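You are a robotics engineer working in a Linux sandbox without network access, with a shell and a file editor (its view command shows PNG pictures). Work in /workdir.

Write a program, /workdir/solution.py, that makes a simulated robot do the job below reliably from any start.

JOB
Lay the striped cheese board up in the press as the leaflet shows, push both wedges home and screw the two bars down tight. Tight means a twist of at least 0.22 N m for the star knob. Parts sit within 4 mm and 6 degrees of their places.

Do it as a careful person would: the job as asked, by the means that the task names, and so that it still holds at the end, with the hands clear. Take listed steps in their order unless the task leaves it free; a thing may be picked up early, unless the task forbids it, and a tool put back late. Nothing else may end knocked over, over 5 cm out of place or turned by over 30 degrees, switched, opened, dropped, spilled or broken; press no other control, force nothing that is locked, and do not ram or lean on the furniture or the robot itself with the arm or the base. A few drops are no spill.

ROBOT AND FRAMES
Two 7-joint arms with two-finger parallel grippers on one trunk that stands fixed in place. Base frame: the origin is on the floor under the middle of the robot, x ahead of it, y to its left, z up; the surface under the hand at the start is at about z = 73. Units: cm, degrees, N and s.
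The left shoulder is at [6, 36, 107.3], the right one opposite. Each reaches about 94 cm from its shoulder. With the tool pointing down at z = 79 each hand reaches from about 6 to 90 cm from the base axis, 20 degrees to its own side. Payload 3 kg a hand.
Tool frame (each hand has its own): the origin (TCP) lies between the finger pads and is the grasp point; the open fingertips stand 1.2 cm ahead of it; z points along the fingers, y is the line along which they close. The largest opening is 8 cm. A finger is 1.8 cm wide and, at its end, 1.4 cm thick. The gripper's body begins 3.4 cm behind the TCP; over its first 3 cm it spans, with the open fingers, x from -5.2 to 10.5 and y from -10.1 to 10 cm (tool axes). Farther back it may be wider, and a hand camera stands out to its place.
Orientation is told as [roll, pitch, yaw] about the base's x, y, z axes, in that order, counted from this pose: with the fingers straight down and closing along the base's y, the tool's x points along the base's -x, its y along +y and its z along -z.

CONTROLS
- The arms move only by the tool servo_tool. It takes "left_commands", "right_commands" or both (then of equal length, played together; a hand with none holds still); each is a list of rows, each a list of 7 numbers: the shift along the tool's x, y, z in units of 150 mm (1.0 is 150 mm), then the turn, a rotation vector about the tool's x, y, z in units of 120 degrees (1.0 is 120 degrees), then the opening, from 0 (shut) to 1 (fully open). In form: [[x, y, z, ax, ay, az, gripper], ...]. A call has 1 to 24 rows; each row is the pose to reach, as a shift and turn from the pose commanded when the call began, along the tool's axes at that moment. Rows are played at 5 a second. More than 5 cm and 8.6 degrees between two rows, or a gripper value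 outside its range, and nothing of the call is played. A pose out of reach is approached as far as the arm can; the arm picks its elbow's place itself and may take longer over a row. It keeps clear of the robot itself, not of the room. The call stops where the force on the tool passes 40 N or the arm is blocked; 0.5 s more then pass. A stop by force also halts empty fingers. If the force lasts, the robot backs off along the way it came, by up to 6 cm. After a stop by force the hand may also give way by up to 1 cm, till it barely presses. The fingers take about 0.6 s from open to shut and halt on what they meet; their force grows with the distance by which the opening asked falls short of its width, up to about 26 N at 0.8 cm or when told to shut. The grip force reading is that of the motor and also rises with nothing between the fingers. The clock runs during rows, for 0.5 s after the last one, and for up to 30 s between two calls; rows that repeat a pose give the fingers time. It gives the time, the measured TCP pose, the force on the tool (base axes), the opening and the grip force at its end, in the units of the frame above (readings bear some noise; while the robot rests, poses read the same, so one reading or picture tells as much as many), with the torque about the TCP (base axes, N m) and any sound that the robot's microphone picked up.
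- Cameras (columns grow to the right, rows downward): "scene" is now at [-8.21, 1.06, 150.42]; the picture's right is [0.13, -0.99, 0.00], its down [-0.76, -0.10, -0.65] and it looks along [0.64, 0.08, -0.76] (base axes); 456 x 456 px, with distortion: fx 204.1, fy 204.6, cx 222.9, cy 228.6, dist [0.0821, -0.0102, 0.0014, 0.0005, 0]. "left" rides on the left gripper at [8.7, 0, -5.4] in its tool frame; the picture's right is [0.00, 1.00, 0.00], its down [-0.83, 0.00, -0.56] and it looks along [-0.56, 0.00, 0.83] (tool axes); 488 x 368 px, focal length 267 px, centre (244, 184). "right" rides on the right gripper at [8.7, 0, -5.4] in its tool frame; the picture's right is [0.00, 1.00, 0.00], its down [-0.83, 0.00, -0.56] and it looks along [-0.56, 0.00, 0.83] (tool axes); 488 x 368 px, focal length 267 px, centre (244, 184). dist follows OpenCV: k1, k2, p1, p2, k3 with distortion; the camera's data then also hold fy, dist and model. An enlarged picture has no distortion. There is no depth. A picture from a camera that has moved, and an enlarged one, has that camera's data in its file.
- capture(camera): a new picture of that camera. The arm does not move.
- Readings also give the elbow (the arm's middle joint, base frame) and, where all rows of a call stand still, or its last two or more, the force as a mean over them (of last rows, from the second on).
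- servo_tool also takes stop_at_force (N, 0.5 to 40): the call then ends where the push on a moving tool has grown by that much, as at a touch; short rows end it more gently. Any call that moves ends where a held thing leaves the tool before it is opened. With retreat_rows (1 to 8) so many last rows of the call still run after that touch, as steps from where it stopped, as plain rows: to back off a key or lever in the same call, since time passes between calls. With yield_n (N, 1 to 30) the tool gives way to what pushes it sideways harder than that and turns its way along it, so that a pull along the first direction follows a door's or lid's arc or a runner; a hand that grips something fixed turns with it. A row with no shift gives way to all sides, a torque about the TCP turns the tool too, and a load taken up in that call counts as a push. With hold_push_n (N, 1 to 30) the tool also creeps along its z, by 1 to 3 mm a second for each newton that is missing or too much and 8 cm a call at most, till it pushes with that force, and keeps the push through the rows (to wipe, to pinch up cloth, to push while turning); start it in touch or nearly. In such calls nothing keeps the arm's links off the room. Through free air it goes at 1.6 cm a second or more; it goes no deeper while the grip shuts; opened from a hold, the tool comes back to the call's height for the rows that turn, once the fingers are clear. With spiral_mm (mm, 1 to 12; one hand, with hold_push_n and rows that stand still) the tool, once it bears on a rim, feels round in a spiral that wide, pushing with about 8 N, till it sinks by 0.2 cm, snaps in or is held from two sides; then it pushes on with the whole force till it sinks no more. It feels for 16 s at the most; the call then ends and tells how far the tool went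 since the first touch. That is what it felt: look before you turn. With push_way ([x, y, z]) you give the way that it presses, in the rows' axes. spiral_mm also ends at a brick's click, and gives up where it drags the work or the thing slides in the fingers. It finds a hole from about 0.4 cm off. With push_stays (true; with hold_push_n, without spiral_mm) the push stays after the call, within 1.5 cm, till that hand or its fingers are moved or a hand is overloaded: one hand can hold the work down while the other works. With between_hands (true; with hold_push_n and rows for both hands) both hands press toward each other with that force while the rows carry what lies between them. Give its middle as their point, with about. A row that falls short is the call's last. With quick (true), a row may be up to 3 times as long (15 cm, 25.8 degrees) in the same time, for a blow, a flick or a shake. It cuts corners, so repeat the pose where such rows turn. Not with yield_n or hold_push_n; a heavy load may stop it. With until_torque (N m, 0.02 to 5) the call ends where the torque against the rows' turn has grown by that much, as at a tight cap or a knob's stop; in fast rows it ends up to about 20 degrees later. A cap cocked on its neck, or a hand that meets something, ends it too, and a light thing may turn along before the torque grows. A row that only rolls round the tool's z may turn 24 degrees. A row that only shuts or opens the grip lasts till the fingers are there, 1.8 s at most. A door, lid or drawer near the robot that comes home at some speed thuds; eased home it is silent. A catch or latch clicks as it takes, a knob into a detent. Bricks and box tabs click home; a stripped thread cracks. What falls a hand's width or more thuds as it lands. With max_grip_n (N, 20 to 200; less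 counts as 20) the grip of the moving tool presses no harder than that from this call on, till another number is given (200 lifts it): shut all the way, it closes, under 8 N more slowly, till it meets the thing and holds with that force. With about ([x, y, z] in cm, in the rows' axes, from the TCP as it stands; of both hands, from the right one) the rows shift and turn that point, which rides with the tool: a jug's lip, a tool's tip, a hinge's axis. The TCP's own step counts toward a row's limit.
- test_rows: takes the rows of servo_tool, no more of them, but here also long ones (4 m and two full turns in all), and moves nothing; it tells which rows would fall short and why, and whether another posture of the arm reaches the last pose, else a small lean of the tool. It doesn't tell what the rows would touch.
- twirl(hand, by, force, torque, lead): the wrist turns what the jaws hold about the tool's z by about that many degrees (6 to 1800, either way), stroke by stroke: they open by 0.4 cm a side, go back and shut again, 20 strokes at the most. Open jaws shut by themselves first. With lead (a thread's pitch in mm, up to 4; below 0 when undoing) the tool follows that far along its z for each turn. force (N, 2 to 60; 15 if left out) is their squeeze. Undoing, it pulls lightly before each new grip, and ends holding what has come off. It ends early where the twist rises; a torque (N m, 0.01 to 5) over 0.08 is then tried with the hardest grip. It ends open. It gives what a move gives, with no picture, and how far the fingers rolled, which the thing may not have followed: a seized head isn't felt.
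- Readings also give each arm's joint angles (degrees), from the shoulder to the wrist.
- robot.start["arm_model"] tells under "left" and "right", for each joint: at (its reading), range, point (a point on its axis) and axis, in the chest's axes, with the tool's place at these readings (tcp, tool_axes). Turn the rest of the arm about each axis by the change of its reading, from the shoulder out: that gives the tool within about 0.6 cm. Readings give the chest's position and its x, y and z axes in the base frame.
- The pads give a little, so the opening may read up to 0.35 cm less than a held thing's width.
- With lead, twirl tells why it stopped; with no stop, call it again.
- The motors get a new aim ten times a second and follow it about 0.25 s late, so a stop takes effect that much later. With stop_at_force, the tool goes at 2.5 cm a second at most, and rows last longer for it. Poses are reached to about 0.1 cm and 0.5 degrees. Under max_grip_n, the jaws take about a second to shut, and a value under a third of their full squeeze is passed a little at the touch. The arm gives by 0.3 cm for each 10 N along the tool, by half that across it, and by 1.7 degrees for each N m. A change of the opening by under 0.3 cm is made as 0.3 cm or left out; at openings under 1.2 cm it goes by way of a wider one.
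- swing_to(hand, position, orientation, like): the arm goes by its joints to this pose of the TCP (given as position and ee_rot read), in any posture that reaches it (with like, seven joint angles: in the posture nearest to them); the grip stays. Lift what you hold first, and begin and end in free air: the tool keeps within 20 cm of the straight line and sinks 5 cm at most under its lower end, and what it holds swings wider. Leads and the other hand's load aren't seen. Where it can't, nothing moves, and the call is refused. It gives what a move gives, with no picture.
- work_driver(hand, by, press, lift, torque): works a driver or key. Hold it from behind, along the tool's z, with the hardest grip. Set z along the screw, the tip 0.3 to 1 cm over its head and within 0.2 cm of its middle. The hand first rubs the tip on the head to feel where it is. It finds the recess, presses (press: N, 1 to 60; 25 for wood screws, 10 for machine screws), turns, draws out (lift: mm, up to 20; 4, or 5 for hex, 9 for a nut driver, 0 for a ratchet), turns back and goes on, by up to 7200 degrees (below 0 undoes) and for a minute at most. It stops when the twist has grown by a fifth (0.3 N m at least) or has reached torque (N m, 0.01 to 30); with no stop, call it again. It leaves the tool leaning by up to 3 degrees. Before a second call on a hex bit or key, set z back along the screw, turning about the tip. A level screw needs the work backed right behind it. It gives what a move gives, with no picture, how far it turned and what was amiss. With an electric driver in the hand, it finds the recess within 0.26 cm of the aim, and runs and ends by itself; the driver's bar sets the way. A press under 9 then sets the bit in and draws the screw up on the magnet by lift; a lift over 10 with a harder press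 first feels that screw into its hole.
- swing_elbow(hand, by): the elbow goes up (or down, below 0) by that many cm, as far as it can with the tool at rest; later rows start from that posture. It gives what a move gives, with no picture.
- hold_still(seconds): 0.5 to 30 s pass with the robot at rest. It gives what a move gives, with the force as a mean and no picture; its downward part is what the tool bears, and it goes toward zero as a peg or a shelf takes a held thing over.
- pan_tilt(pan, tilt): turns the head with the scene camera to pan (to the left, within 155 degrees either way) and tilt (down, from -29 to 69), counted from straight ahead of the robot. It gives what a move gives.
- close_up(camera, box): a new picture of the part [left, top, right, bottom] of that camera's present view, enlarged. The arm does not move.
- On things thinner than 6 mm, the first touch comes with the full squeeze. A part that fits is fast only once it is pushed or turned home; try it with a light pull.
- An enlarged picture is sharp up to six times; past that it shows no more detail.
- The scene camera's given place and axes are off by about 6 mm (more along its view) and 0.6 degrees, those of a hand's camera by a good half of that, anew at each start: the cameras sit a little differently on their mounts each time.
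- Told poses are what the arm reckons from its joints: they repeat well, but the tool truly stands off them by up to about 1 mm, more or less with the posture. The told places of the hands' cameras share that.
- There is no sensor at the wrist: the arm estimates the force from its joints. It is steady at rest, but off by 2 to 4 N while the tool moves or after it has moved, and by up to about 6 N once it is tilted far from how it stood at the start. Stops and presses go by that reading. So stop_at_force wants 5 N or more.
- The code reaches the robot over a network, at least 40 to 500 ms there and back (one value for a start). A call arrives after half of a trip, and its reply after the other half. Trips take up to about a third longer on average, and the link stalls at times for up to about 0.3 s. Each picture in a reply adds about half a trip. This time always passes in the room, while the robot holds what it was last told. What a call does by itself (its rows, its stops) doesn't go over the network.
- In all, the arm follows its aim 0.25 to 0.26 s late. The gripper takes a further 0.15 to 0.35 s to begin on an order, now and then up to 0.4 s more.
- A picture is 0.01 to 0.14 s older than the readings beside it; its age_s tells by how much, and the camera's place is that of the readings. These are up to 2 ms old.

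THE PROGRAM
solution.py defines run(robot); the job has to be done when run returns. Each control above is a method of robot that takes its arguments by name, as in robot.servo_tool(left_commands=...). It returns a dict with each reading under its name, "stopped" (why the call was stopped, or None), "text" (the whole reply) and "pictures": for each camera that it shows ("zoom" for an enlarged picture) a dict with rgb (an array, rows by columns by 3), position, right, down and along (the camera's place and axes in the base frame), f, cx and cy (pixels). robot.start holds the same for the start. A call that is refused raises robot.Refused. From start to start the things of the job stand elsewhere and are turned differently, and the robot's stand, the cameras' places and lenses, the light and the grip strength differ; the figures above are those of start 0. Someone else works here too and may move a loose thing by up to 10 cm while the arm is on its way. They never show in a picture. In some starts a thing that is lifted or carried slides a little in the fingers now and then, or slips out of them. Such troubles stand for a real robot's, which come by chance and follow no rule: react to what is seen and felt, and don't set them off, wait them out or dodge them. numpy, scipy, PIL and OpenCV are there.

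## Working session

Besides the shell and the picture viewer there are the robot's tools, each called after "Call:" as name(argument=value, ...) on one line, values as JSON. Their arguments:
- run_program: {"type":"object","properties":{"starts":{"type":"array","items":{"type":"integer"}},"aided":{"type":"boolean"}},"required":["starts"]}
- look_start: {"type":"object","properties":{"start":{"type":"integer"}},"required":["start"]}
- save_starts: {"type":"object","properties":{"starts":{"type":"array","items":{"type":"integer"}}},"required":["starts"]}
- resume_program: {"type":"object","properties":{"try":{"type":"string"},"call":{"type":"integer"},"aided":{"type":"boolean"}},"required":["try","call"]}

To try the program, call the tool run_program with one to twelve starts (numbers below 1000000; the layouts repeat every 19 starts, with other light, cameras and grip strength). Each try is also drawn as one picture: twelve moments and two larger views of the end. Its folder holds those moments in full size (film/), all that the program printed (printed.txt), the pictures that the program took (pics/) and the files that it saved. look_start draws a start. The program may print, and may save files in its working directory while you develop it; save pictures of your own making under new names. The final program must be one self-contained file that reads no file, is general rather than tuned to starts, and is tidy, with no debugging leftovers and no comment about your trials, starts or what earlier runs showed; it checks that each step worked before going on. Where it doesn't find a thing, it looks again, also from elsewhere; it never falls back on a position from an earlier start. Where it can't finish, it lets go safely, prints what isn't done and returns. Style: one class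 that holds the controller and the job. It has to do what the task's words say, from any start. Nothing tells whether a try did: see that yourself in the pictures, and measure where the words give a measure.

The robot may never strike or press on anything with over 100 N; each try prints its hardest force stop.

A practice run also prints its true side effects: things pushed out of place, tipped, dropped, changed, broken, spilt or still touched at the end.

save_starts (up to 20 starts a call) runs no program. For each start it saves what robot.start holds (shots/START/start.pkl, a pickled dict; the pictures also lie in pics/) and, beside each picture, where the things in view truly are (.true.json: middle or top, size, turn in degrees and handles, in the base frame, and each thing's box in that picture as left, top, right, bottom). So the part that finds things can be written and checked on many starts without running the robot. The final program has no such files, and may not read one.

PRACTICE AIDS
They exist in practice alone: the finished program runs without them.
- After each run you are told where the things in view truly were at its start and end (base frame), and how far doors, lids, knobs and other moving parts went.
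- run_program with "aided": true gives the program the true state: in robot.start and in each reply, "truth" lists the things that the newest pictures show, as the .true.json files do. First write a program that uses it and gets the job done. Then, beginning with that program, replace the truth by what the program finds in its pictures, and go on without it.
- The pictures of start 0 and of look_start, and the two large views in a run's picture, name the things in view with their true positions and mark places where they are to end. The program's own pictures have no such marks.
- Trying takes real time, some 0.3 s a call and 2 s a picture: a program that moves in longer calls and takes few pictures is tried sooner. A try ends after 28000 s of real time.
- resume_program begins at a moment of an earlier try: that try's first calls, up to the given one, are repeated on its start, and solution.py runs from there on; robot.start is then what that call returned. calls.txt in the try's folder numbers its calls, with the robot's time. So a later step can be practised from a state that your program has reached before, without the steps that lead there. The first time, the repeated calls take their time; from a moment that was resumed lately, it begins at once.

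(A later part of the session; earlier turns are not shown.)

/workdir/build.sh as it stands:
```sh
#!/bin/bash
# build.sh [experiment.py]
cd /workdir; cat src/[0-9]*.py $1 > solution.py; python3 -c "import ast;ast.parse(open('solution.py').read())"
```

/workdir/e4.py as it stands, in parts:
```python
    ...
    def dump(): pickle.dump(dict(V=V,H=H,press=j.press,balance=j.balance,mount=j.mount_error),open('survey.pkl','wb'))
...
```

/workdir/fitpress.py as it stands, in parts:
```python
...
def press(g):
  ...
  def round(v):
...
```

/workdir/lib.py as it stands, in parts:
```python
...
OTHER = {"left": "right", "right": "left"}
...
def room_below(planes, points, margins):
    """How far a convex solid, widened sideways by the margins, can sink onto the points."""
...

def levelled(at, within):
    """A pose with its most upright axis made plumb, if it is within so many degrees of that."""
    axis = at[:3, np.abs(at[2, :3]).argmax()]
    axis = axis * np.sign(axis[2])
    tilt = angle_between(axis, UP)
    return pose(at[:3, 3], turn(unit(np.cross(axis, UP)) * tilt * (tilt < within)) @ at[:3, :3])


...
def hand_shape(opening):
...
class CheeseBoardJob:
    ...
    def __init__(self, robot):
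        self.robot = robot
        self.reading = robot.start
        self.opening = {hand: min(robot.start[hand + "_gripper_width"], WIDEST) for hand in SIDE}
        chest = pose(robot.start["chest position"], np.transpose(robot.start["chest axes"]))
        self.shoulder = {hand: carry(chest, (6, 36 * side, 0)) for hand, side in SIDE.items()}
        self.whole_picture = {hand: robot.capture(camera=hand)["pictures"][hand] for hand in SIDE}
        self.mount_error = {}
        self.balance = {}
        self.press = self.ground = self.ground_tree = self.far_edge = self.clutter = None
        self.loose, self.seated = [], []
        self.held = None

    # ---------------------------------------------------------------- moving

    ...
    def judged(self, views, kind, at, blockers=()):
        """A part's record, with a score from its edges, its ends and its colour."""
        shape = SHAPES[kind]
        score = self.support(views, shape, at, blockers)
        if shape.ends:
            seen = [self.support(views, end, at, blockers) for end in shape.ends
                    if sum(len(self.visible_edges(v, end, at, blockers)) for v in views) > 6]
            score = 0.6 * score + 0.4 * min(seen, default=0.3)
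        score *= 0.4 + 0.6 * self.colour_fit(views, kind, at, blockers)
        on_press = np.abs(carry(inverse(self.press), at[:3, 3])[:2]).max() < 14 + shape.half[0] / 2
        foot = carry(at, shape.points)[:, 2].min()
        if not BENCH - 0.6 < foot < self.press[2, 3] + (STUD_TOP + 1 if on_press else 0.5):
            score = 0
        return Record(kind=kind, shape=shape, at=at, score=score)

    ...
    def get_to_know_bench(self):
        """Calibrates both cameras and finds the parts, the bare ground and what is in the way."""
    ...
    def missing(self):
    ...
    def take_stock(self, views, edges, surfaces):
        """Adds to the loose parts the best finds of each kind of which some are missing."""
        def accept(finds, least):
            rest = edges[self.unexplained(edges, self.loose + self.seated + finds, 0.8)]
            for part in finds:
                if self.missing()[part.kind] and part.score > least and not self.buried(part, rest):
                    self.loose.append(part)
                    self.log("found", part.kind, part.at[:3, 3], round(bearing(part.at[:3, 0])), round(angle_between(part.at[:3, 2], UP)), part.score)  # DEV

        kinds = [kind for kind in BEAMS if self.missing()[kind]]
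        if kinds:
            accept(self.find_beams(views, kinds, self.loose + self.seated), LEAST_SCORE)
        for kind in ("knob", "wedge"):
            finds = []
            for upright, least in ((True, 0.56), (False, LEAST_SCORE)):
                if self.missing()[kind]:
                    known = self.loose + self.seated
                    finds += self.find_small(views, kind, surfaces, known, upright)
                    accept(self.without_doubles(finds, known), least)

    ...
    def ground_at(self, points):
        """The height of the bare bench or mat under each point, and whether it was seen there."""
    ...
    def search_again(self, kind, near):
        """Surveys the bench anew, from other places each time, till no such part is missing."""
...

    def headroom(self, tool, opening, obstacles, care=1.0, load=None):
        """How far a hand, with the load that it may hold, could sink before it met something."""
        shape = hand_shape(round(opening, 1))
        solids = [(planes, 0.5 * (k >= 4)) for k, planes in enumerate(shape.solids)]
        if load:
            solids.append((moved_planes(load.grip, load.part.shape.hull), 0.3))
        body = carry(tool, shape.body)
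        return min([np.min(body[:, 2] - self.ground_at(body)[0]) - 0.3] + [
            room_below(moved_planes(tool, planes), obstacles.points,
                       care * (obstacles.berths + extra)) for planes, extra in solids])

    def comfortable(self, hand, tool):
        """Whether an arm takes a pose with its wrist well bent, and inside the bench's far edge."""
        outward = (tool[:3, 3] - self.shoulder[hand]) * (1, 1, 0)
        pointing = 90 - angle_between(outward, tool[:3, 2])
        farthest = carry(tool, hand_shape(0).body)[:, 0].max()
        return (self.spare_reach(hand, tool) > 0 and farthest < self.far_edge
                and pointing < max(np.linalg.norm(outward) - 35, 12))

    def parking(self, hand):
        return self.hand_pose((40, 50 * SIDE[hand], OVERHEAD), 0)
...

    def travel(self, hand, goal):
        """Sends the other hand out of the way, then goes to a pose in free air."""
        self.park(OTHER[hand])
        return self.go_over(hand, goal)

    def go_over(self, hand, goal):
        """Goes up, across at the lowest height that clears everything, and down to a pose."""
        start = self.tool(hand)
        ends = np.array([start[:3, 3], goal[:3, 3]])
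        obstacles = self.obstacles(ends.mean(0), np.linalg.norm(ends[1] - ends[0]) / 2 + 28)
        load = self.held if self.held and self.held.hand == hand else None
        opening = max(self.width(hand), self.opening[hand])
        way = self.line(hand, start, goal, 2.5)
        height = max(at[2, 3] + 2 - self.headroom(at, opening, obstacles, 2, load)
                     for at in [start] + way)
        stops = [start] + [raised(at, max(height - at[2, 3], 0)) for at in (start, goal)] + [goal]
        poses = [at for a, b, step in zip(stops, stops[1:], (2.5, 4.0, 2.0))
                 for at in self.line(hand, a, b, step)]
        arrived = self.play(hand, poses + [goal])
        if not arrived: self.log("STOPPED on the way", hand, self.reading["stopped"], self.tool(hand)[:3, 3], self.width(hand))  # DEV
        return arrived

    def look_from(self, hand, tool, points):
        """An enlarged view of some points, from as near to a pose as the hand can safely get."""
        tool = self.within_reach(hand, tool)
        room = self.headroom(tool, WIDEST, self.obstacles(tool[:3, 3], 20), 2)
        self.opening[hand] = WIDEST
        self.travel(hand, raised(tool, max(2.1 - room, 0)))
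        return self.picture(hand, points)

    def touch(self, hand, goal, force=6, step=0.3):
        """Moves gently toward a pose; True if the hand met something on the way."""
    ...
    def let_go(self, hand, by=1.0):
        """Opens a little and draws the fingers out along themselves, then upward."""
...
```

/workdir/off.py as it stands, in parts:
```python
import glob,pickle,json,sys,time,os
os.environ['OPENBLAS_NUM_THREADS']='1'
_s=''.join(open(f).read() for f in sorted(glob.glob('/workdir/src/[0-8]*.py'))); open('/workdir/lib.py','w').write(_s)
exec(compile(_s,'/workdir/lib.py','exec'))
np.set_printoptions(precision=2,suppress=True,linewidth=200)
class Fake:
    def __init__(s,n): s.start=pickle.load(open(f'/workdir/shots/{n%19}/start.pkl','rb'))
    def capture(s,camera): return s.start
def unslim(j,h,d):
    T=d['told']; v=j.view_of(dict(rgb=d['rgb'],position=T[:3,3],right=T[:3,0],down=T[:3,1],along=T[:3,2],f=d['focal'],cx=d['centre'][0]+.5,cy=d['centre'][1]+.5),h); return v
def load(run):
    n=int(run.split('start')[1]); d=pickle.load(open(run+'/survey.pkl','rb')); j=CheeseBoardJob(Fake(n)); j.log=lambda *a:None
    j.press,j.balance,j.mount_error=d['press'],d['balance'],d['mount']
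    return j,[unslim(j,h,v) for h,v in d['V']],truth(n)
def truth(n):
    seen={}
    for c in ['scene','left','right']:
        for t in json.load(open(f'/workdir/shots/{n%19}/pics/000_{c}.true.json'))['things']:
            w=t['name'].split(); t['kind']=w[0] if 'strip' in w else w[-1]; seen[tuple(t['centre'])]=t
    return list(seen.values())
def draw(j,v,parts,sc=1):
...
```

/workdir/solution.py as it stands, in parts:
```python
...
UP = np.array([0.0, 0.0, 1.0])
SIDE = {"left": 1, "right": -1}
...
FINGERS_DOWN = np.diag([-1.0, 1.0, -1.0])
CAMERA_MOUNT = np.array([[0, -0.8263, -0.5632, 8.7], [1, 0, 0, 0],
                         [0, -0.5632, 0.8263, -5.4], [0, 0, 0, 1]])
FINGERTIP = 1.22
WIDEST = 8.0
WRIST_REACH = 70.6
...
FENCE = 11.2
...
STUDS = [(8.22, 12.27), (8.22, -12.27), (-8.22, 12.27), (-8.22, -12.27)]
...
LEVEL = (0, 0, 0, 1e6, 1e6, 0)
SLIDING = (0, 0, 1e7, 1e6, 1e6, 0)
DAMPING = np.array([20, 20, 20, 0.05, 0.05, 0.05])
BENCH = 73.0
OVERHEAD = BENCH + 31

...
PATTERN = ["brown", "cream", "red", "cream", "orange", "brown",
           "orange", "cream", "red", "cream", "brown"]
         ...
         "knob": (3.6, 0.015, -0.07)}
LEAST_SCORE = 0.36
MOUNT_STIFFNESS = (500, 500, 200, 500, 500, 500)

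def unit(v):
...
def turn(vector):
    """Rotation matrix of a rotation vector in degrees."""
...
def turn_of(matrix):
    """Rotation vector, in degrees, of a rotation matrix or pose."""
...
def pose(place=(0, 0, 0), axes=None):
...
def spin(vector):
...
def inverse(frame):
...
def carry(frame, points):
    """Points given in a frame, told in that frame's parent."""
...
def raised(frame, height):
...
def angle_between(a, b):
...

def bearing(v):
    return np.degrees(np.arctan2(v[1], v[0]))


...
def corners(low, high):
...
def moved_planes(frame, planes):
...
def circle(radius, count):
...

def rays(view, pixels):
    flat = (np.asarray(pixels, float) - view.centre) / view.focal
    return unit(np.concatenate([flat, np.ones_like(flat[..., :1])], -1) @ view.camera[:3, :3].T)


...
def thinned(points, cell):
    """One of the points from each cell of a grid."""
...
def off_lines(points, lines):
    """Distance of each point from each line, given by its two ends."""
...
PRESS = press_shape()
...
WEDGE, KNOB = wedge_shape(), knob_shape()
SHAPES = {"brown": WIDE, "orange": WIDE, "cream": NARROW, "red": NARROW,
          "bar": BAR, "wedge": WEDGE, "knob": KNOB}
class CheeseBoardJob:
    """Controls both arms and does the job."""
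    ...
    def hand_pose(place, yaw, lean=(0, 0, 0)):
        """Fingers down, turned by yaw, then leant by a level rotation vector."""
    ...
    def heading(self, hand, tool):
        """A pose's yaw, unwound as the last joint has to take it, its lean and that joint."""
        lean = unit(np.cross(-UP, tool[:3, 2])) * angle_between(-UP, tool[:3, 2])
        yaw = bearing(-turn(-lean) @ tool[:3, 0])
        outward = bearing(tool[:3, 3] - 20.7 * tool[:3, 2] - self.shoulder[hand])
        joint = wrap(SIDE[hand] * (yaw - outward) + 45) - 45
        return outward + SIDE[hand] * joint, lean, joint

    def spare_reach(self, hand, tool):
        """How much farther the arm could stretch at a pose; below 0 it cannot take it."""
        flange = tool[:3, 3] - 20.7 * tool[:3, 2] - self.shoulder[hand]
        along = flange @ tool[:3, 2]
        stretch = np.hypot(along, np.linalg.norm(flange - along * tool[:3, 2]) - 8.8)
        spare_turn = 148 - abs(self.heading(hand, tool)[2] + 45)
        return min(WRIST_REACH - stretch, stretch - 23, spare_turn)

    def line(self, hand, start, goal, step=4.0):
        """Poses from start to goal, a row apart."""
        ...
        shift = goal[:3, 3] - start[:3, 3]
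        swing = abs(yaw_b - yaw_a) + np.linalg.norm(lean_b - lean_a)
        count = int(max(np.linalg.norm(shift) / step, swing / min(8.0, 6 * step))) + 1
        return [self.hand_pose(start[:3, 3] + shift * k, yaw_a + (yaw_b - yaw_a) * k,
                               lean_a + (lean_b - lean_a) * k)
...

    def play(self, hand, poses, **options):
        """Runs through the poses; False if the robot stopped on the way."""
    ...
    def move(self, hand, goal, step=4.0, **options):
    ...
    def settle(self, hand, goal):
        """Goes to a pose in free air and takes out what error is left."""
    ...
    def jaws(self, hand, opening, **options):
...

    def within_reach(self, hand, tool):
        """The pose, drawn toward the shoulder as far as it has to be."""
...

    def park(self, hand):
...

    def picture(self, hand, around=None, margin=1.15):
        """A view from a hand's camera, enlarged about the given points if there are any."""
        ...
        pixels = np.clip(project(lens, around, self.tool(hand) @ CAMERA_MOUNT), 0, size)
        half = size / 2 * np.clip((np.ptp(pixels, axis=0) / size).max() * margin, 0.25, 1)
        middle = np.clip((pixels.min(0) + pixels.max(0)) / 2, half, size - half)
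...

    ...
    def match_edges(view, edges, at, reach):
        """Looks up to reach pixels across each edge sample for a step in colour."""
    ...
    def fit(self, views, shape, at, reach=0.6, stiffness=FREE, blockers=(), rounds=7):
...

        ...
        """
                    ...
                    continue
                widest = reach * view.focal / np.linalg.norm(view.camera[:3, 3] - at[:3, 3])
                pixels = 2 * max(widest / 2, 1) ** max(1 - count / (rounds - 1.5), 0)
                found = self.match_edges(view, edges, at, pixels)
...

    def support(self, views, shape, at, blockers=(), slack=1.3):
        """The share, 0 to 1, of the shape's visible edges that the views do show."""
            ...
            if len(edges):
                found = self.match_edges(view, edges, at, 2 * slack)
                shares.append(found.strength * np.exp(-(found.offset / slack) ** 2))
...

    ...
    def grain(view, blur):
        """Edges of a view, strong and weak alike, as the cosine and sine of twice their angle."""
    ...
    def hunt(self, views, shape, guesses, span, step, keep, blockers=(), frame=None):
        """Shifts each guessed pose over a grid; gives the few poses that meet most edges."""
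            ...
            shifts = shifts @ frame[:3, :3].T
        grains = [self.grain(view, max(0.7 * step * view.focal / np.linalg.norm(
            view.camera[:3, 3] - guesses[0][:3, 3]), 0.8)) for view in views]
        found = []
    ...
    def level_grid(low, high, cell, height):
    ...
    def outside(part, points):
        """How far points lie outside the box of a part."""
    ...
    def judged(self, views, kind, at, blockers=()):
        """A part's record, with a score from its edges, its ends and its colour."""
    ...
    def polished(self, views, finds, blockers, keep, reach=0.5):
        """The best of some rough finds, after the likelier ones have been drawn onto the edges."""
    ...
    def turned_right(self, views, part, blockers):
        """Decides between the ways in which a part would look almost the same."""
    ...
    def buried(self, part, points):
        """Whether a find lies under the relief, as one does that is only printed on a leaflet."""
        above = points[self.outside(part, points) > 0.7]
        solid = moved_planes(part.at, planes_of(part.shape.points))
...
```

```bash
cd /workdir
grep -h "grip\|down\|pushed" runs/007_start3/printed.txt | tail -12; grep -h "touch\|push[123]\|^in" runs/007_start3/printed.txt | cut -c1-150; grep -h "twirl\|until\|regrip" runs/010*/printed.txt | cut -c1-260
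```

```text
grip 304.8 [68.77, -21.0, 75.88] [0.9, 1.9, 3.2] 1.32 38.8  
down 315.4 [66.32, -3.1, 79.59] [1.1, 1.3, 0.3] 1.32 39.3 stopped in row 9 (right hand): the force on the tool changed 
pushed -2.85 330.6 [66.35, -2.84, 78.6] [-1.2, -1.2, -0.8] 5.22 0.2 stopped in row 11 (right hand): the force on the tool change 
grip 344.4 [69.1, -34.81, 75.94] [-0.4, 0.2, 3.6] 1.32 39.1  
down 356.7 [66.33, -4.54, 78.64] [-0.1, 2.8, 1.4] 1.32 39.4 stopped in row 13 (right hand): the force on the tool change 
pushed -4.25 372.2 [66.34, -4.23, 78.57] [1.0, 0.0, 0.9] 5.25 0.2 stopped in row 12 (right hand): the force on the tool change 
grip 386.5 [44.24, -16.57, 74.8] [0.1, 2.7, 0.1] 1.32 38.9  
down 399.1 [66.38, -6.0, 78.7] [0.4, 2.1, 0.5] 1.32 38.7 stopped in row 13 (right hand): the force on the tool change 
pushed -5.65 414.8 [66.4, -5.63, 78.56] [0.4, -1.1, 0.2] 5.22 0.2 stopped in row 12 (right hand): the force on the tool change 
grip 427.6 [69.08, -30.2, 76.87] [0.4, 2.5, -0.8] 2.13 39.1  
down 437.9 [66.36, -6.1, 80.37] [1.4, 1.4, 1.8] 2.13 38.6 stopped in row 7 (right hand): the force on the tool changed 
pushed -7.85 451.1 [66.35, -7.78, 78.61] [1.2, -4.0, 1.5] 5.22 0.1  
in 489.0 [69.67, -8.63, 82.37] [0.5, 3.6, 0.6] 3.6 38.4 stopped in row 9 (right hand): the force on the tool changed 
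touch 495.5 [69.68, -8.52, 84.31] [1.2, 3.4, 0.1] 0.0 30.6 stopped in row 5 (right hand): the force on the tool changed 
push10 498.3 [69.71, -8.48, 83.83] [-1.1, 1.8, 8.7] 0.0 30.7  
push20 501.7 [69.71, -8.4, 82.78] [-4.8, 1.1, 20.3] 0.0 30.3  
push30 505.2 [69.8, -8.37, 82.75] [-8.5, -0.7, 29.5] 0.0 30.4  
touch 508.3 [69.57, -8.46, 82.77] [1.3, 2.1, 0.8] 0.0 30.1 stopped in row 2 (right hand): the force on the tool changed 
in 540.9 [63.11, -8.53, 82.25] [-0.9, 2.0, 2.5] 3.6 38.9 stopped in row 9 (right hand): the force on the tool changed 
touch 547.5 [63.06, -8.53, 84.31] [1.3, 2.1, 4.2] 0.0 26.8 stopped in row 5 (right hand): the force on the tool changed 
push10 550.4 [63.08, -8.52, 84.3] [-0.6, 0.8, 10.0] 0.0 27.0  
push20 553.8 [63.07, -8.49, 82.87] [-1.5, 2.7, 13.1] 0.0 27.3  
push30 557.2 [63.1, -8.47, 82.76] [-6.6, -0.3, 28.5] 0.0 26.9  
touch 560.2 [63.08, -8.52, 82.78] [0.3, 2.3, 2.1] 0.0 27.2 stopped in row 2 (right hand): the force on the tool changed 
twirl 722.4 [58.11, 13.39, 83.94] -89.9 [1.8, -0.3, 0.6] [0.19, 0.2, 0.12] 5.4  {'fingers rolled': 720.0, 'strokes': 6}
twirl 778.1 [58.09, 13.38, 83.76] -90.2 [0.7, -0.1, 1.4] [0.11, 0.0, 0.11] 5.4  {'fingers rolled': 720.0, 'strokes': 6}
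twirl 828.4 [58.07, 13.34, 83.66] -28.1 [0.8, 2.5, 0.8] [-0.25, 0.05, 0.26] 5.37 the twist at the wrist rose to the torque asked for {'fingers rolled': 409.0, 'strokes': 6}
regrip 830.8 [58.07, 13.34, 83.66] -28.2 [0.8, 2.4, 0.9] [-0.22, 0.04, 0.21] 3.45  {}
until 0.15 832.1 [58.07, 13.34, 83.66] -29.3 [0.5, 1.8, 1.6] [-0.07, -0.02, 0.15] 3.45 stopped in row 3 (left hand): the torque grew by the amount asked; the commanded pose is n {}
until 0.25 833.5 [58.07, 13.34, 83.66] -31.1 [0.8, 1.3, 1.0] [-0.07, 0.04, 0.16] 3.45 stopped in row 3 (left hand): the torque grew by the amount asked; the commanded pose is n {}
until 0.35 836.4 [58.08, 13.34, 83.66] -38.0 [0.7, 1.8, 0.8] [-0.06, -0.09, 0.18] 3.45 stopped in row 6 (left hand): the torque grew by the amount asked; the commanded pose is n {}
twirl 937.7 [58.15, -11.1, 83.81] -90.5 [0.0, 1.9, -0.2] [-0.11, 0.01, 0.21] 5.43  {'fingers rolled': 720.0, 'strokes': 6}
twirl 993.8 [58.15, -11.11, 83.46] -90.4 [0.1, 1.7, 0.2] [-0.13, 0.02, 0.21] 5.4  {'fingers rolled': 720.0, 'strokes': 6}
twirl 1026.4 [58.1, -11.09, 83.38] 173.9 [0.9, 0.7, 1.8] [0.01, 0.07, 0.25] 5.43 the twist at the wrist rose to the torque asked for {'fingers rolled': 317.0, 'strokes': 4}
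regrip 1028.8 [58.1, -11.08, 83.37] 173.9 [0.1, 1.0, 3.1] [0.56, 0.02, 0.27] 3.48  {}
until 0.15 1029.9 [58.1, -11.08, 83.37] 173.8 [0.5, 1.6, 3.3] [0.53, 0.02, 0.28] 3.48 stopped in row 2 (left hand): the torque grew by the amount asked; the commanded pose is n {}
until 0.25 1031.2 [58.11, -11.08, 83.36] 173.3 [1.7, 0.3, 3.1] [0.52, 0.12, 0.11] 3.48 stopped in row 3 (left hand): the torque grew by the amount asked; the commanded pose is n {}
until 0.35 1032.4 [58.13, -11.09, 83.36] 172.9 [0.5, 3.2, 3.2] [0.0, 0.01, 0.22] 3.48 stopped in row 3 (left hand): the torque grew by the amount asked; the commanded pose is n {}
```

```bash
cd /workdir && python3 - <<'E'
import re
def sub(f,a,b):
    s=open(f).read(); assert s.count(a)==1,(f,a,s.count(a)); open(f,'w').write(s.replace(a,b))
open('ed.py','w').write('''import glob
def sub(a,b):
    fs=[f for f in glob.glob('/workdir/src/*.py') if a in open(f).read()]
    assert len(fs)==1,(a,fs)
    s=open(fs[0]).read(); assert s.count(a)==1,(a,s.count(a)); open(fs[0],'w').write(s.replace(a,b))
def redef(name,text):
    """replace a function or method (with its decorator) by text"""
    import re
    for f in glob.glob('/workdir/src/*.py'):
        s=open(f).read(); m=re.search(r'^( *)(@.*\\n *)?def %s\\('%name,s,re.M)
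        if m:
            ind=len(m.group(1)); e=re.compile(r'\\n+(?= {0,%d}\\S)'%ind).search(s,m.end())
            end=e.start() if e else len(s.rstrip())
            open(f,'w').write(s[:m.start()]+text.strip('\\n')+s[end:] if text else s[:m.start()].rstrip('\\n')+s[end:]); return
    assert 0,name
''')
from ed import *
sub('''                if self.missing()[part.kind] and part.score > least and not self.buried(part, rest):
''','''                real = part.score > SURE_SCORE or part.score > least and not self.buried(part, rest)
                if real and self.missing()[part.kind]:
''')
sub("((True, 0.56), (False, LEAST_SCORE))","((True, SURE_SCORE), (False, LEAST_SCORE))")
sub("above = points[self.outside(part, points) > 0.7]","above = points[self.outside(part, points) > 1.3]")
sub("LEAST_SCORE = 0.36\n","LEAST_SCORE = 0.36\nSURE_SCORE = 0.56\n")
redef('levelled','''
def levelled(at, within):
    """A pose with its z axis made plumb, if it is within so many degrees of that."""
    axis = at[:3, 2] * np.sign(at[2, 2])
    share = angle_between(axis, UP) < within
    return pose(at[:3, 3], turn(swing(axis, UP) * share) @ at[:3, :3])
''')
sub('''def bearing(v):''','''def swing(a, b):
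    """The shortest rotation vector that takes one direction to another."""
    return unit(np.cross(a, b)) * angle_between(a, b)


def turned(at, vector):
    """A pose turned on the spot by a rotation vector in its parent's axes."""
    return pose(at[:3, 3], turn(vector) @ at[:3, :3])


def bearing(v):''')
sub('''    share = angle_between(axis, UP) < within
    return pose(at[:3, 3], turn(swing(axis, UP) * share) @ at[:3, :3])''','''    return turned(at, swing(axis, UP)) if angle_between(axis, UP) < within else at''')
sub("        lean = unit(np.cross(-UP, tool[:3, 2])) * angle_between(-UP, tool[:3, 2])\n","        lean = swing(-UP, tool[:3, 2])\n")
sub('''        swing = abs(yaw_b - yaw_a) + np.linalg.norm(lean_b - lean_a)
        count = int(max(np.linalg.norm(shift) / step, swing / min(8.0, 6 * step))) + 1''','''        angle = abs(yaw_b - yaw_a) + np.linalg.norm(lean_b - lean_a)
        count = int(max(np.linalg.norm(shift) / step, angle / min(8.0, 6 * step))) + 1''')
redef('spare_reach','''
    def stretch(self, hand, tool):
        """How far the wrist has to be from the shoulder for a pose."""
        flange = tool[:3, 3] - 20.7 * tool[:3, 2] - self.shoulder[hand]
        along = flange @ tool[:3, 2]
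        return np.hypot(along, np.linalg.norm(flange - along * tool[:3, 2]) - 8.8)
''')
redef('within_reach','''
    def within_reach(self, hand, tool, spare=1.0):
        """The pose, drawn toward the shoulder as far as it has to be."""
        inward = unit((self.shoulder[hand] - tool[:3, 3]) * (1, 1, 0))
        return pose(inward * max(self.stretch(hand, tool) - WRIST_REACH + spare, 0)) @ tool
''')
redef('comfortable','''
    def comfortable(self, hand, tool):
        """Whether an arm takes a pose with its wrist well bent, and inside the bench's far edge."""
        outward = (tool[:3, 3] - self.shoulder[hand]) * (1, 1, 0)
        return (23 < self.stretch(hand, tool) < WRIST_REACH
                and abs(self.heading(hand, tool)[2] + 45) < 148
                and carry(tool, hand_shape(0).body)[:, 0].max() < self.far_edge
                and 90 - angle_between(outward, tool[:3, 2]) < max(np.linalg.norm(outward) - 35, 12))
''')
redef('headroom','''
    def headroom(self, tool, opening, obstacles, care=1.0, load=None):
        """How far a hand, with the load that it may hold, could sink before it met something."""
        shape = hand_shape(round(opening, 1))
        solids = [(planes, 0.5 * (k >= 4)) for k, planes in enumerate(shape.solids)]
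        low = np.vstack([carry(tool, shape.body) - 0.3 * UP, carry(tool, shape.fingers)])
        if load:
            solids.append((moved_planes(load.grip, load.part.shape.hull), 0.3))
            low = np.vstack([low, carry(tool @ load.grip, load.part.shape.points)])
        return min([np.min(low[:, 2] - self.ground_at(low)[0])] + [
            room_below(moved_planes(tool, planes), obstacles.points,
                       care * (obstacles.berths + extra)) for planes, extra in solids])
''')
redef('travel','''
    def travel(self, hand, goal):
        """Sends the other hand out of the way, then goes to a pose in free air."""
        self.park(OTHER[hand])
        self.go_over(hand, goal)
''')
redef('go_over','''
    def go_over(self, hand, goal):
        """Goes up, across at the lowest height that clears everything, and down to a pose."""
        start = self.tool(hand)
        ends = np.array([start[:3, 3], goal[:3, 3]])
        obstacles = self.obstacles(ends.mean(0), np.linalg.norm(ends[1] - ends[0]) / 2 + 28)
        load = self.held if self.held and self.held.hand == hand else None
        opening = max(self.width(hand), self.opening[hand])
        height = max(at[2, 3] + 2.3 - self.headroom(at, opening, obstacles, 2, load)
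                     for at in [start] + self.line(hand, start, goal, 2.0))
        stops = [start] + [raised(at, max(height - at[2, 3], 0)) for at in (start, goal)] + [goal]
        poses = [self.within_reach(hand, at, -0.3)
                 for a, b, step in zip(stops, stops[1:], (2.5, 4.0, 2.0))
                 for at in self.line(hand, a, b, step)]
        if not self.play(hand, poses + poses[-1:]):
            raise InterruptedError(self.reading["stopped"])
''')
sub("        self.travel(hand, raised(tool, max(2.1 - room, 0)))","        self.travel(hand, raised(tool, max(2.4 - room, 0)))")
sub("np.clip((np.ptp(pixels, axis=0) / size).max() * margin, 0.25, 1)","np.clip((np.ptp(pixels, axis=0) / size).max(), 0.45, 1)")
sub("def picture(self, hand, around=None, margin=1.15):","def picture(self, hand, around=None):")
sub('''                widest = reach * view.focal / np.linalg.norm(view.camera[:3, 3] - at[:3, 3])
                pixels = 2 * max(widest / 2, 1) ** max(1 - count / (rounds - 1.5), 0)''','''                scale = pixels_per_cm(view, at)
                least = max(2, 0.11 * scale)
                pixels = least * max(reach * scale / least, 1) ** max(1 - count / (rounds - 1.5), 0)''')
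sub('''    def support(self, views, shape, at, blockers=(), slack=1.3):''','''    def support(self, views, shape, at, blockers=()):''')
sub('''                found = self.match_edges(view, edges, at, 2 * slack)''','''                slack = max(1.3, 0.11 * pixels_per_cm(view, at))
                found = self.match_edges(view, edges, at, 2 * slack)''')
sub('''        grains = [self.grain(view, max(0.7 * step * view.focal / np.linalg.norm(
            view.camera[:3, 3] - guesses[0][:3, 3]), 0.8)) for view in views]''','''        grains = [self.grain(view, max(0.7 * step * pixels_per_cm(view, guesses[0]), 0.8))
                  for view in views]''')
sub('''def rays(view, pixels):''','''def pixels_per_cm(view, at):
    return view.focal / np.linalg.norm(view.camera[:3, 3] - at[:3, 3])


def rays(view, pixels):''')
sub('''        self.held = None

    # ---''','''        self.held = self.stray = self.lost = None
        self.chance = np.random.default_rng(0)

    # ---''')
sub("return Record(kind=kind, shape=shape, at=at, score=score)","return Record(kind=kind, shape=shape, at=at, score=score, misses=0)")
sub("SLIDING = (0, 0, 1e7, 1e6, 1e6, 0)\n","SLIDING = (0, 0, 1e7, 1e6, 1e6, 0)\nRESTING = (600, 600, 1e7, 1e6, 1e6, 20)\nIN_FINGERS = (300, 3e3, 1e3, 1e3, 3, 100)\n")
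E
cat > src/65_pick.py <<'E'

    # ---------------------------------------------------------------- picking up

    def nearest_hand(self, at):
        return min(SIDE, key=lambda hand: np.linalg.norm(self.shoulder[hand] - at[:3, 3]))

    def look_twice(self, hand, points, aside):
        """Two close views of some points, from either side of the best place."""
        size = np.linalg.norm(np.ptp(points, axis=0))
        eye = points.mean(0) + (-0.45 * size, 0, 17 + 0.12 * size)
        return [self.look_from(hand, self.hand_pose(
            eye + way * np.array(aside) - FINGERS_DOWN @ CAMERA_MOUNT[:3, 3], 0), points)
            for way in (SIDE[hand], -SIDE[hand])]

    def refound(self, views, part):
        """The part as the views show it near the pose that it was thought to have."""
        others = [other for other in self.loose + self.seated if other is not part]
        blockers = self.blockers(views, carry(part.at, part.shape.skin), others)
        guesses = [turned(part.at, UP * k * 20 / part.shape.half[0]) for k in range(-3, 3)]
        near = self.hunt(views, part.shape, guesses, (1.5, 1.5, 0.5), 0.25, 2, blockers)
        finds = [self.judged(views, part.kind, at, blockers) for at in [part.at] + near]
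        return self.turned_right(views, self.polished(views, finds, blockers, 3, 0.35), blockers)

    def inspect(self, part):
        """Measures a loose part from close by; False if it is not there."""
        around = carry(part.at, corners(-part.shape.half - 1.5, part.shape.half + 1.5))
        across = unit(np.cross(UP, part.at[:3, 0])) if part.shape.ends else np.array([0, 1.2, 0])
        found = self.refound(self.look_twice(self.nearest_hand(part.at), around, 6 * across), part)
        self.log("inspected", part.kind, found.at[:3, 3], found.at[:3, 0], found.at[:3, 2], found.score, self.truth_error(found))  # DEV
        part.at, part.score = levelled(found.at, 16 / part.shape.half[0]), found.score
        return found.score > 0.42

    @staticmethod
    def grasp_in(shape, stance, offset, depth, tilt=(0, 0), cost=0.0):
        """A grasp with the grip, which is the part's pose in the tool's frame, that it gives."""
        points = carry(inverse(stance), shape.points)
        low, high = points.min(0), points.max(0)
        tool = (stance @ pose((-offset, (low[1] + high[1]) / 2, high[2] + FINGERTIP - depth))
                @ spin((0, tilt[1], 0)) @ pose(axes=FINGERS_DOWN))
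        return Record(grip=inverse(tool), tool=turned(tool, stance[:3, 0] * tilt[0]),
                      width=high[1] - low[1], depth=depth, cost=cost)

    def grasps(self, part, depth):
        """The ways to take a part from above, in its own frame, the plainest first."""
        shape, found = part.shape, []
        offsets = (0, -1.5, 1.5, -3.5, 3, 5.5) if shape.ends else (0,)
        pitches = (0, -12, 12) + (() if shape.ends else (-24, 24, -35, 35, -44, 44, -52, 52))
        for stance, askew in itertools.product(shape.stances, (0,) if shape.ends else (0, -30, 30)):
            stance = stance @ spin(UP * askew)
            _, sideways, upward, _ = (part.at @ stance)[2]
            if upward < 0.68:
                continue
            roll = np.degrees(np.arctan2(sideways, upward))
            for offset, deep, relief, pitch in itertools.product(
                    offsets, {depth, min(depth, 1.15), min(depth, 0.75)},
                    (1,) if abs(roll) < 10 else (1, 0.65, 0.3), pitches):
                cost = (0.5 * abs(offset) + 4 * (depth - deep) + 0.2 * abs(askew)
                        + abs(pitch) * (0.3 if shape.ends else 0.05)
                        + 0.05 * abs(roll) * (1 - relief) + (roll * relief / 12) ** 2)
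                found.append(self.grasp_in(shape, stance, shape.offset + offset, deep,
                                           (-roll * relief, pitch), cost))
        for grasp in found:
            grasp.cost += part.misses * self.chance.uniform(0, 4)
        return sorted(found, key=lambda grasp: grasp.cost)

    def plan_grasp(self, part, step):
        """The best free grasp: one that serves at the seat, else one that can set the part right."""
        obstacles = self.obstacles(part.at[:3, 3], 34, part)
        hands = [self.nearest_hand(part.at), OTHER[self.nearest_hand(part.at)]]
        best = None
        for grasp, hand in itertools.product(self.grasps(part, step.depth), hands):
            tool = part.at @ grasp.tool
            if best and best.cost < grasp.cost or not self.comfortable(hand, tool):
                continue
            for gap, care, toll in ((1.0 if part.shape.ends else 1.4, 1.0, 0), (0.5, 0.4, 3)):
                opening = min(grasp.width + gap, WIDEST)
                if self.headroom(tool, opening, obstacles, care) > 0:
                    cost = grasp.cost + toll + (hand != hands[0]) + self.detour(hand, grasp, step)
                    if not best or cost < best.cost:
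                        best = Record(**dict(vars(grasp), cost=cost), hand=hand, part=part,
                                      opening=opening)
                    break
        return best

    def detour(self, hand, grasp, step):
        """The cost of what has to follow a grasp before the part can go to its seat."""
        if self.placing(hand, grasp, step) is not None:
            return 0
        shape, body = SHAPES[step.kind], hand_shape(0).body
        lowest = max(carry(twin @ inverse(grasp.grip), body)[:, 2].min() for twin in shape.twins)
        return 10 + 3 * np.clip(0.5 - shape.half[2] - lowest, 0, 2)

    @staticmethod
    def backed_off(tool, distance):
        """A pose moved up between the two faces that the fingers hold."""
        return pose(distance * unit(UP - tool[2, 1] * tool[:3, 1])) @ tool

    def close_on(self, grasp):
        """Takes a last look, feels down round the part and grips it."""
        hand, part = grasp.hand, grasp.part
        self.opening[hand] = grasp.opening
        self.travel(hand, self.backed_off(part.at @ grasp.tool, 4.3))
        views = [self.picture(hand)]
        others = [other for other in self.loose + self.seated if other is not part]
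        blockers = self.blockers(views, carry(part.at, part.shape.skin), others)
        at = self.fit(views, part.shape, part.at, 0.3, RESTING, blockers)
        score = self.judged(views, part.kind, at, blockers).score
        self.log("last look", hand, (at - part.at)[:3, 3], score, "cost", grasp.cost, "rot", self.reading[hand + "_ee_rot"], "grip", grasp.grip[:3, 3])  # DEV
        part.misses += 1
        if score < LEAST_SCORE / part.misses:
            raise InterruptedError(f"the {part.kind} is not where it was")
        part.at = at
        self.settle(hand, self.backed_off(at @ grasp.tool, 2.5))
        self.touch(hand, at @ grasp.tool, 7, 0.45)
        short = (self.tool(hand) - at @ grasp.tool)[:3, 3]
        if short[2] > max(grasp.depth - 0.7, 0.2):
            self.move(hand, self.backed_off(self.tool(hand), 3), 1.0)
            raise InterruptedError(f"the fingers find no room round the {part.kind}")
        self.jaws(hand, 0, max_grip_n=200)
        grip = pose(-short @ self.tool(hand)[:3, :3] * (1, 0, 1)) @ grasp.grip
        self.log("closed", self.width(hand), grasp.width, short)  # DEV
        if not 1 < self.width(hand) < grasp.width + 0.35:
            self.let_go(hand, grasp.opening - self.width(hand))
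            raise InterruptedError(f"the fingers missed the {part.kind}")
        if part.shape.ends:
            grip = min((grip @ twin for twin in part.shape.look_alikes), key=lambda g: round(abs(
                np.ptp(carry(g, part.shape.points)[:, 1]) - PAD_GIVE - self.width(hand)), 3))
        self.loose = [other for other in self.loose if other is not part]
        self.held = Record(hand=hand, part=part, grip=grip, width=self.width(hand))
        part.misses = 0

    def regard_load(self):
        """Measures how the held part lies in the fingers now; gives the view that shows it."""
        held, shape = self.held, self.held.part.shape
        view = self.picture(held.hand)
        if self.width(held.hand) < 0.8:
            raise InterruptedError(f"the {held.part.kind} slipped out")
        views = [Record(**dict(vars(view), camera=inverse(self.tool(held.hand)) @ view.camera))]
        guesses = [spin((0, pitch * 11 / shape.half.max(), 0)) @ held.grip
                   for pitch in np.arange(-8, 8.1) * (2 if shape.ends else 0.8)]
        fits = [self.fit(views, shape, at, 0.3, IN_FINGERS)
                for at in [held.grip] + self.hunt(views, shape, guesses, (2, 0, 1), 0.15, 3)]
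        scores = [self.support(views, shape, at) - 0.06 * (k > 0) for k, at in enumerate(fits)]
        self.log("load", self.width(held.hand), np.array(scores), (fits[np.argmax(scores)] - held.grip)[:3, 3], turn_of(fits[np.argmax(scores)] @ inverse(held.grip)), self.truth_error(Record(kind=held.part.kind, at=self.tool(held.hand) @ fits[np.argmax(scores)])))  # DEV
        if max(scores) > 0.3:
            held.grip = fits[np.argmax(scores)]
        return view

    def take_up(self, step):
        """Picks up the handiest part for a step, or makes room round one if none is free."""
        parts = [part for part in self.loose if part.kind == step.kind]
        seat = self.press @ step.seat

        def effort(part):
            grasp = self.plan_grasp(part, step)
            return ((grasp.cost if grasp else 40) + 20 * max(SURE_SCORE - part.score, 0)
                    + 0.03 * np.linalg.norm((part.at - seat)[:3, 3]))

        fresh = [part for part in parts if part is self.stray]
        part = self.stray = fresh[0] if fresh else min(parts, key=effort)
        if not self.inspect(part):
            self.loose = [other for other in self.loose if other is not part]
            self.lost = part
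        elif self.on_track(part, step) and step.kind != "knob":
            self.loose = [other for other in self.loose if other is not part]
            self.finish(self.nearest_hand(seat), part, step)
        else:
            grasp = self.plan_grasp(part, step)
            if grasp is None or part.misses > 2:
                self.drag(part)
                return
            self.close_on(grasp)
            if self.on_track(part, step):
                self.finish(grasp.hand, part, step)
            else:
                self.move(grasp.hand, self.backed_off(self.tool(grasp.hand), 3.5), 1.2)
                self.regard_load()
E
cat > src/67_regrip.py <<'E'

    # ---------------------------------------------------------------- parts that lie badly

    def drag(self, part):
        """Draws a hemmed-in part into the open with the shut fingers on its top."""
        skin = carry(part.at, part.shape.skin)
        foot, top = skin[:, 2].min(), skin[:, 2].max()
        obstacles = self.obstacles(part.at[:3, 3], 34, part)
        fixed = np.vstack([self.ground, self.clutter, carry(self.press, PRESS.skin)]
                          + [carry(other.at, other.shape.skin) for other in self.seated])
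        trees = [(cKDTree(points[points[:, 2] > foot + 0.7, :2]), weight)
                 for points, weight in ((fixed, 1.0), (obstacles.points, 0.3))]
        way = max(circle(1, 16), key=lambda way: sum(
            weight * np.minimum(tree.query(skin[:, :2] + way * k)[0], 3).mean()
            for tree, weight in trees for k in (1, 2, 3, 4.5)))
        way, hand = np.r_[way, 0], self.nearest_hand(part.at)
        spot = np.r_[part.at[:2, 3], top + FINGERTIP] + 0.3 * way
        inward = unit(np.cross(UP, self.shoulder[hand] - spot))
        tools = [self.hand_pose(spot, yaw, inward * lean)
                 for lean in (0, 20, 35) for yaw in range(0, 360, 10)]

        def room(tool):
            return min(0.5, *(self.headroom(pose(way * k) @ tool, 0, obstacles, 0.6) + 0.25 * k
                              for k in (0, 4.5))) if self.comfortable(hand, tool) else -np.inf

        tool = max(tools, key=room)
        self.log("drag", part.kind, way, room(tool), self.heading(hand, tool)[:2])  # DEV
        if room(tool) < -0.6:
            raise RuntimeError(f"a {part.kind} lies where no hand can get at it")
        self.opening[hand] = 0
        self.travel(hand, raised(tool, 3))
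        self.touch(hand, raised(tool, -1.5), 5, 0.2)
        start = self.tool(hand)
        self.play(hand, [pose(way * k) @ start for k in np.r_[0, 0:4.6:0.35, 4.2:2.2:-0.35]],
                  hold_push_n=7, push_way=(-start[2, :3]).tolist())
        self.move(hand, raised(self.tool(hand), 3), 1.0)
        part.at, part.misses = pose(way * 2) @ part.at, 0

    def hand_over(self):
        """Passes a beam on its side, or a small part on its head, the right way up."""
        giver, part, shape = self.held.hand, self.held.part, self.held.part.shape
        taker, offset = OTHER[giver], -self.held.grip[0, 3]
        lean = np.array([SIDE[giver] * (45 if shape.ends else 85), 0, 0])
        meeting = self.hand_pose((50 + offset, 0, BENCH + 24), 180 * bool(shape.ends), -lean)
        self.travel(giver, meeting)
        self.regard_load()
        at = self.tool(giver) @ self.held.grip
        free = carry(self.held.grip, shape.points)[:, 2].max() - FINGERTIP - 0.2
        offset, depth = ((max(shape.offset, 9.5 - offset), shape.depth) if shape.ends
                         else (0, np.clip(free, 0.8, shape.depth)))
        wanted = inverse(self.hand_pose((0, 0, 0), 0, lean)) @ at
        grasp = min((self.grasp_in(shape, stance, offset, depth) for stance in shape.stances),
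                    key=lambda grasp: np.linalg.norm(turn_of(wanted @ grasp.tool)))
        self.opening[taker] = grasp.width + 1.2
        self.go_over(taker, at @ grasp.tool @ pose((0, 0, -14)))
        self.settle(taker, at @ grasp.tool @ pose((0, 0, -3)))
        if not self.touch(taker, at @ grasp.tool, 9, 0.45):
            self.jaws(taker, 0, max_grip_n=200)
        self.log("handover", self.width(taker), grasp.width, self.reading[taker + "_ee_rot"], self.force(taker), self.force(giver))  # DEV
        if abs(self.width(taker) - grasp.width) < 0.5:
            self.held = Record(hand=taker, part=part, grip=grasp.grip, width=self.width(taker))
        empty = OTHER[self.held.hand]
        self.jaws(empty, max(self.width(empty), grasp.width) + 1.2)
        self.move(empty, self.tool(empty) @ pose((0, 0, -14)), 2.0)
        self.park(empty)
        self.regard_load()

    def free_spots(self, shape, axes, near):
        """Poses in which a part, so turned, would lie on bare level ground; the nearest first."""
        spots = self.level_grid((34, -46), (80, 47), 2.0, 0).reshape(-1, 3)
        outline = thinned(shape.skin @ axes.T * (1, 1, 0), 2.0)
        outline = thinned((outline[:, None] + corners((-1.5, -1.5, 0), (1.5, 1.5, 0)))
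                          .reshape(-1, 3), 2.0)
        points = (spots[:, None] + outline).reshape(-1, 3)
        heights, seen = (values.reshape(len(spots), -1) for values in self.ground_at(points))
        gaps = cKDTree(self.obstacles(near, 200).points[:, :2]).query(points[:, :2])[0]
        gaps = gaps.reshape(len(spots), -1).min(1)
        spots[:, 2] = np.median(heights, 1) - (shape.points @ axes.T)[:, 2].min()
        costs = (np.linalg.norm(spots - near, axis=1) + 60 * np.ptp(heights, axis=1)
                 + 60 * (1 - seen.mean(1)) - 8 * np.minimum(gaps, 3))
        fit = (gaps > 1.1) & (np.ptp(heights, axis=1) < 0.8) & (seen.mean(1) > 0.6)
        return [pose(spot, axes) for spot in spots[fit][np.argsort(costs[fit])]]

    def resting_poses(self, step):
        """Places to put the held part: upright if the hand allows it, else as it lay."""
        held, seat = self.held, self.press @ step.seat
        shape, hands = held.part.shape, (held.hand, self.nearest_hand(seat))
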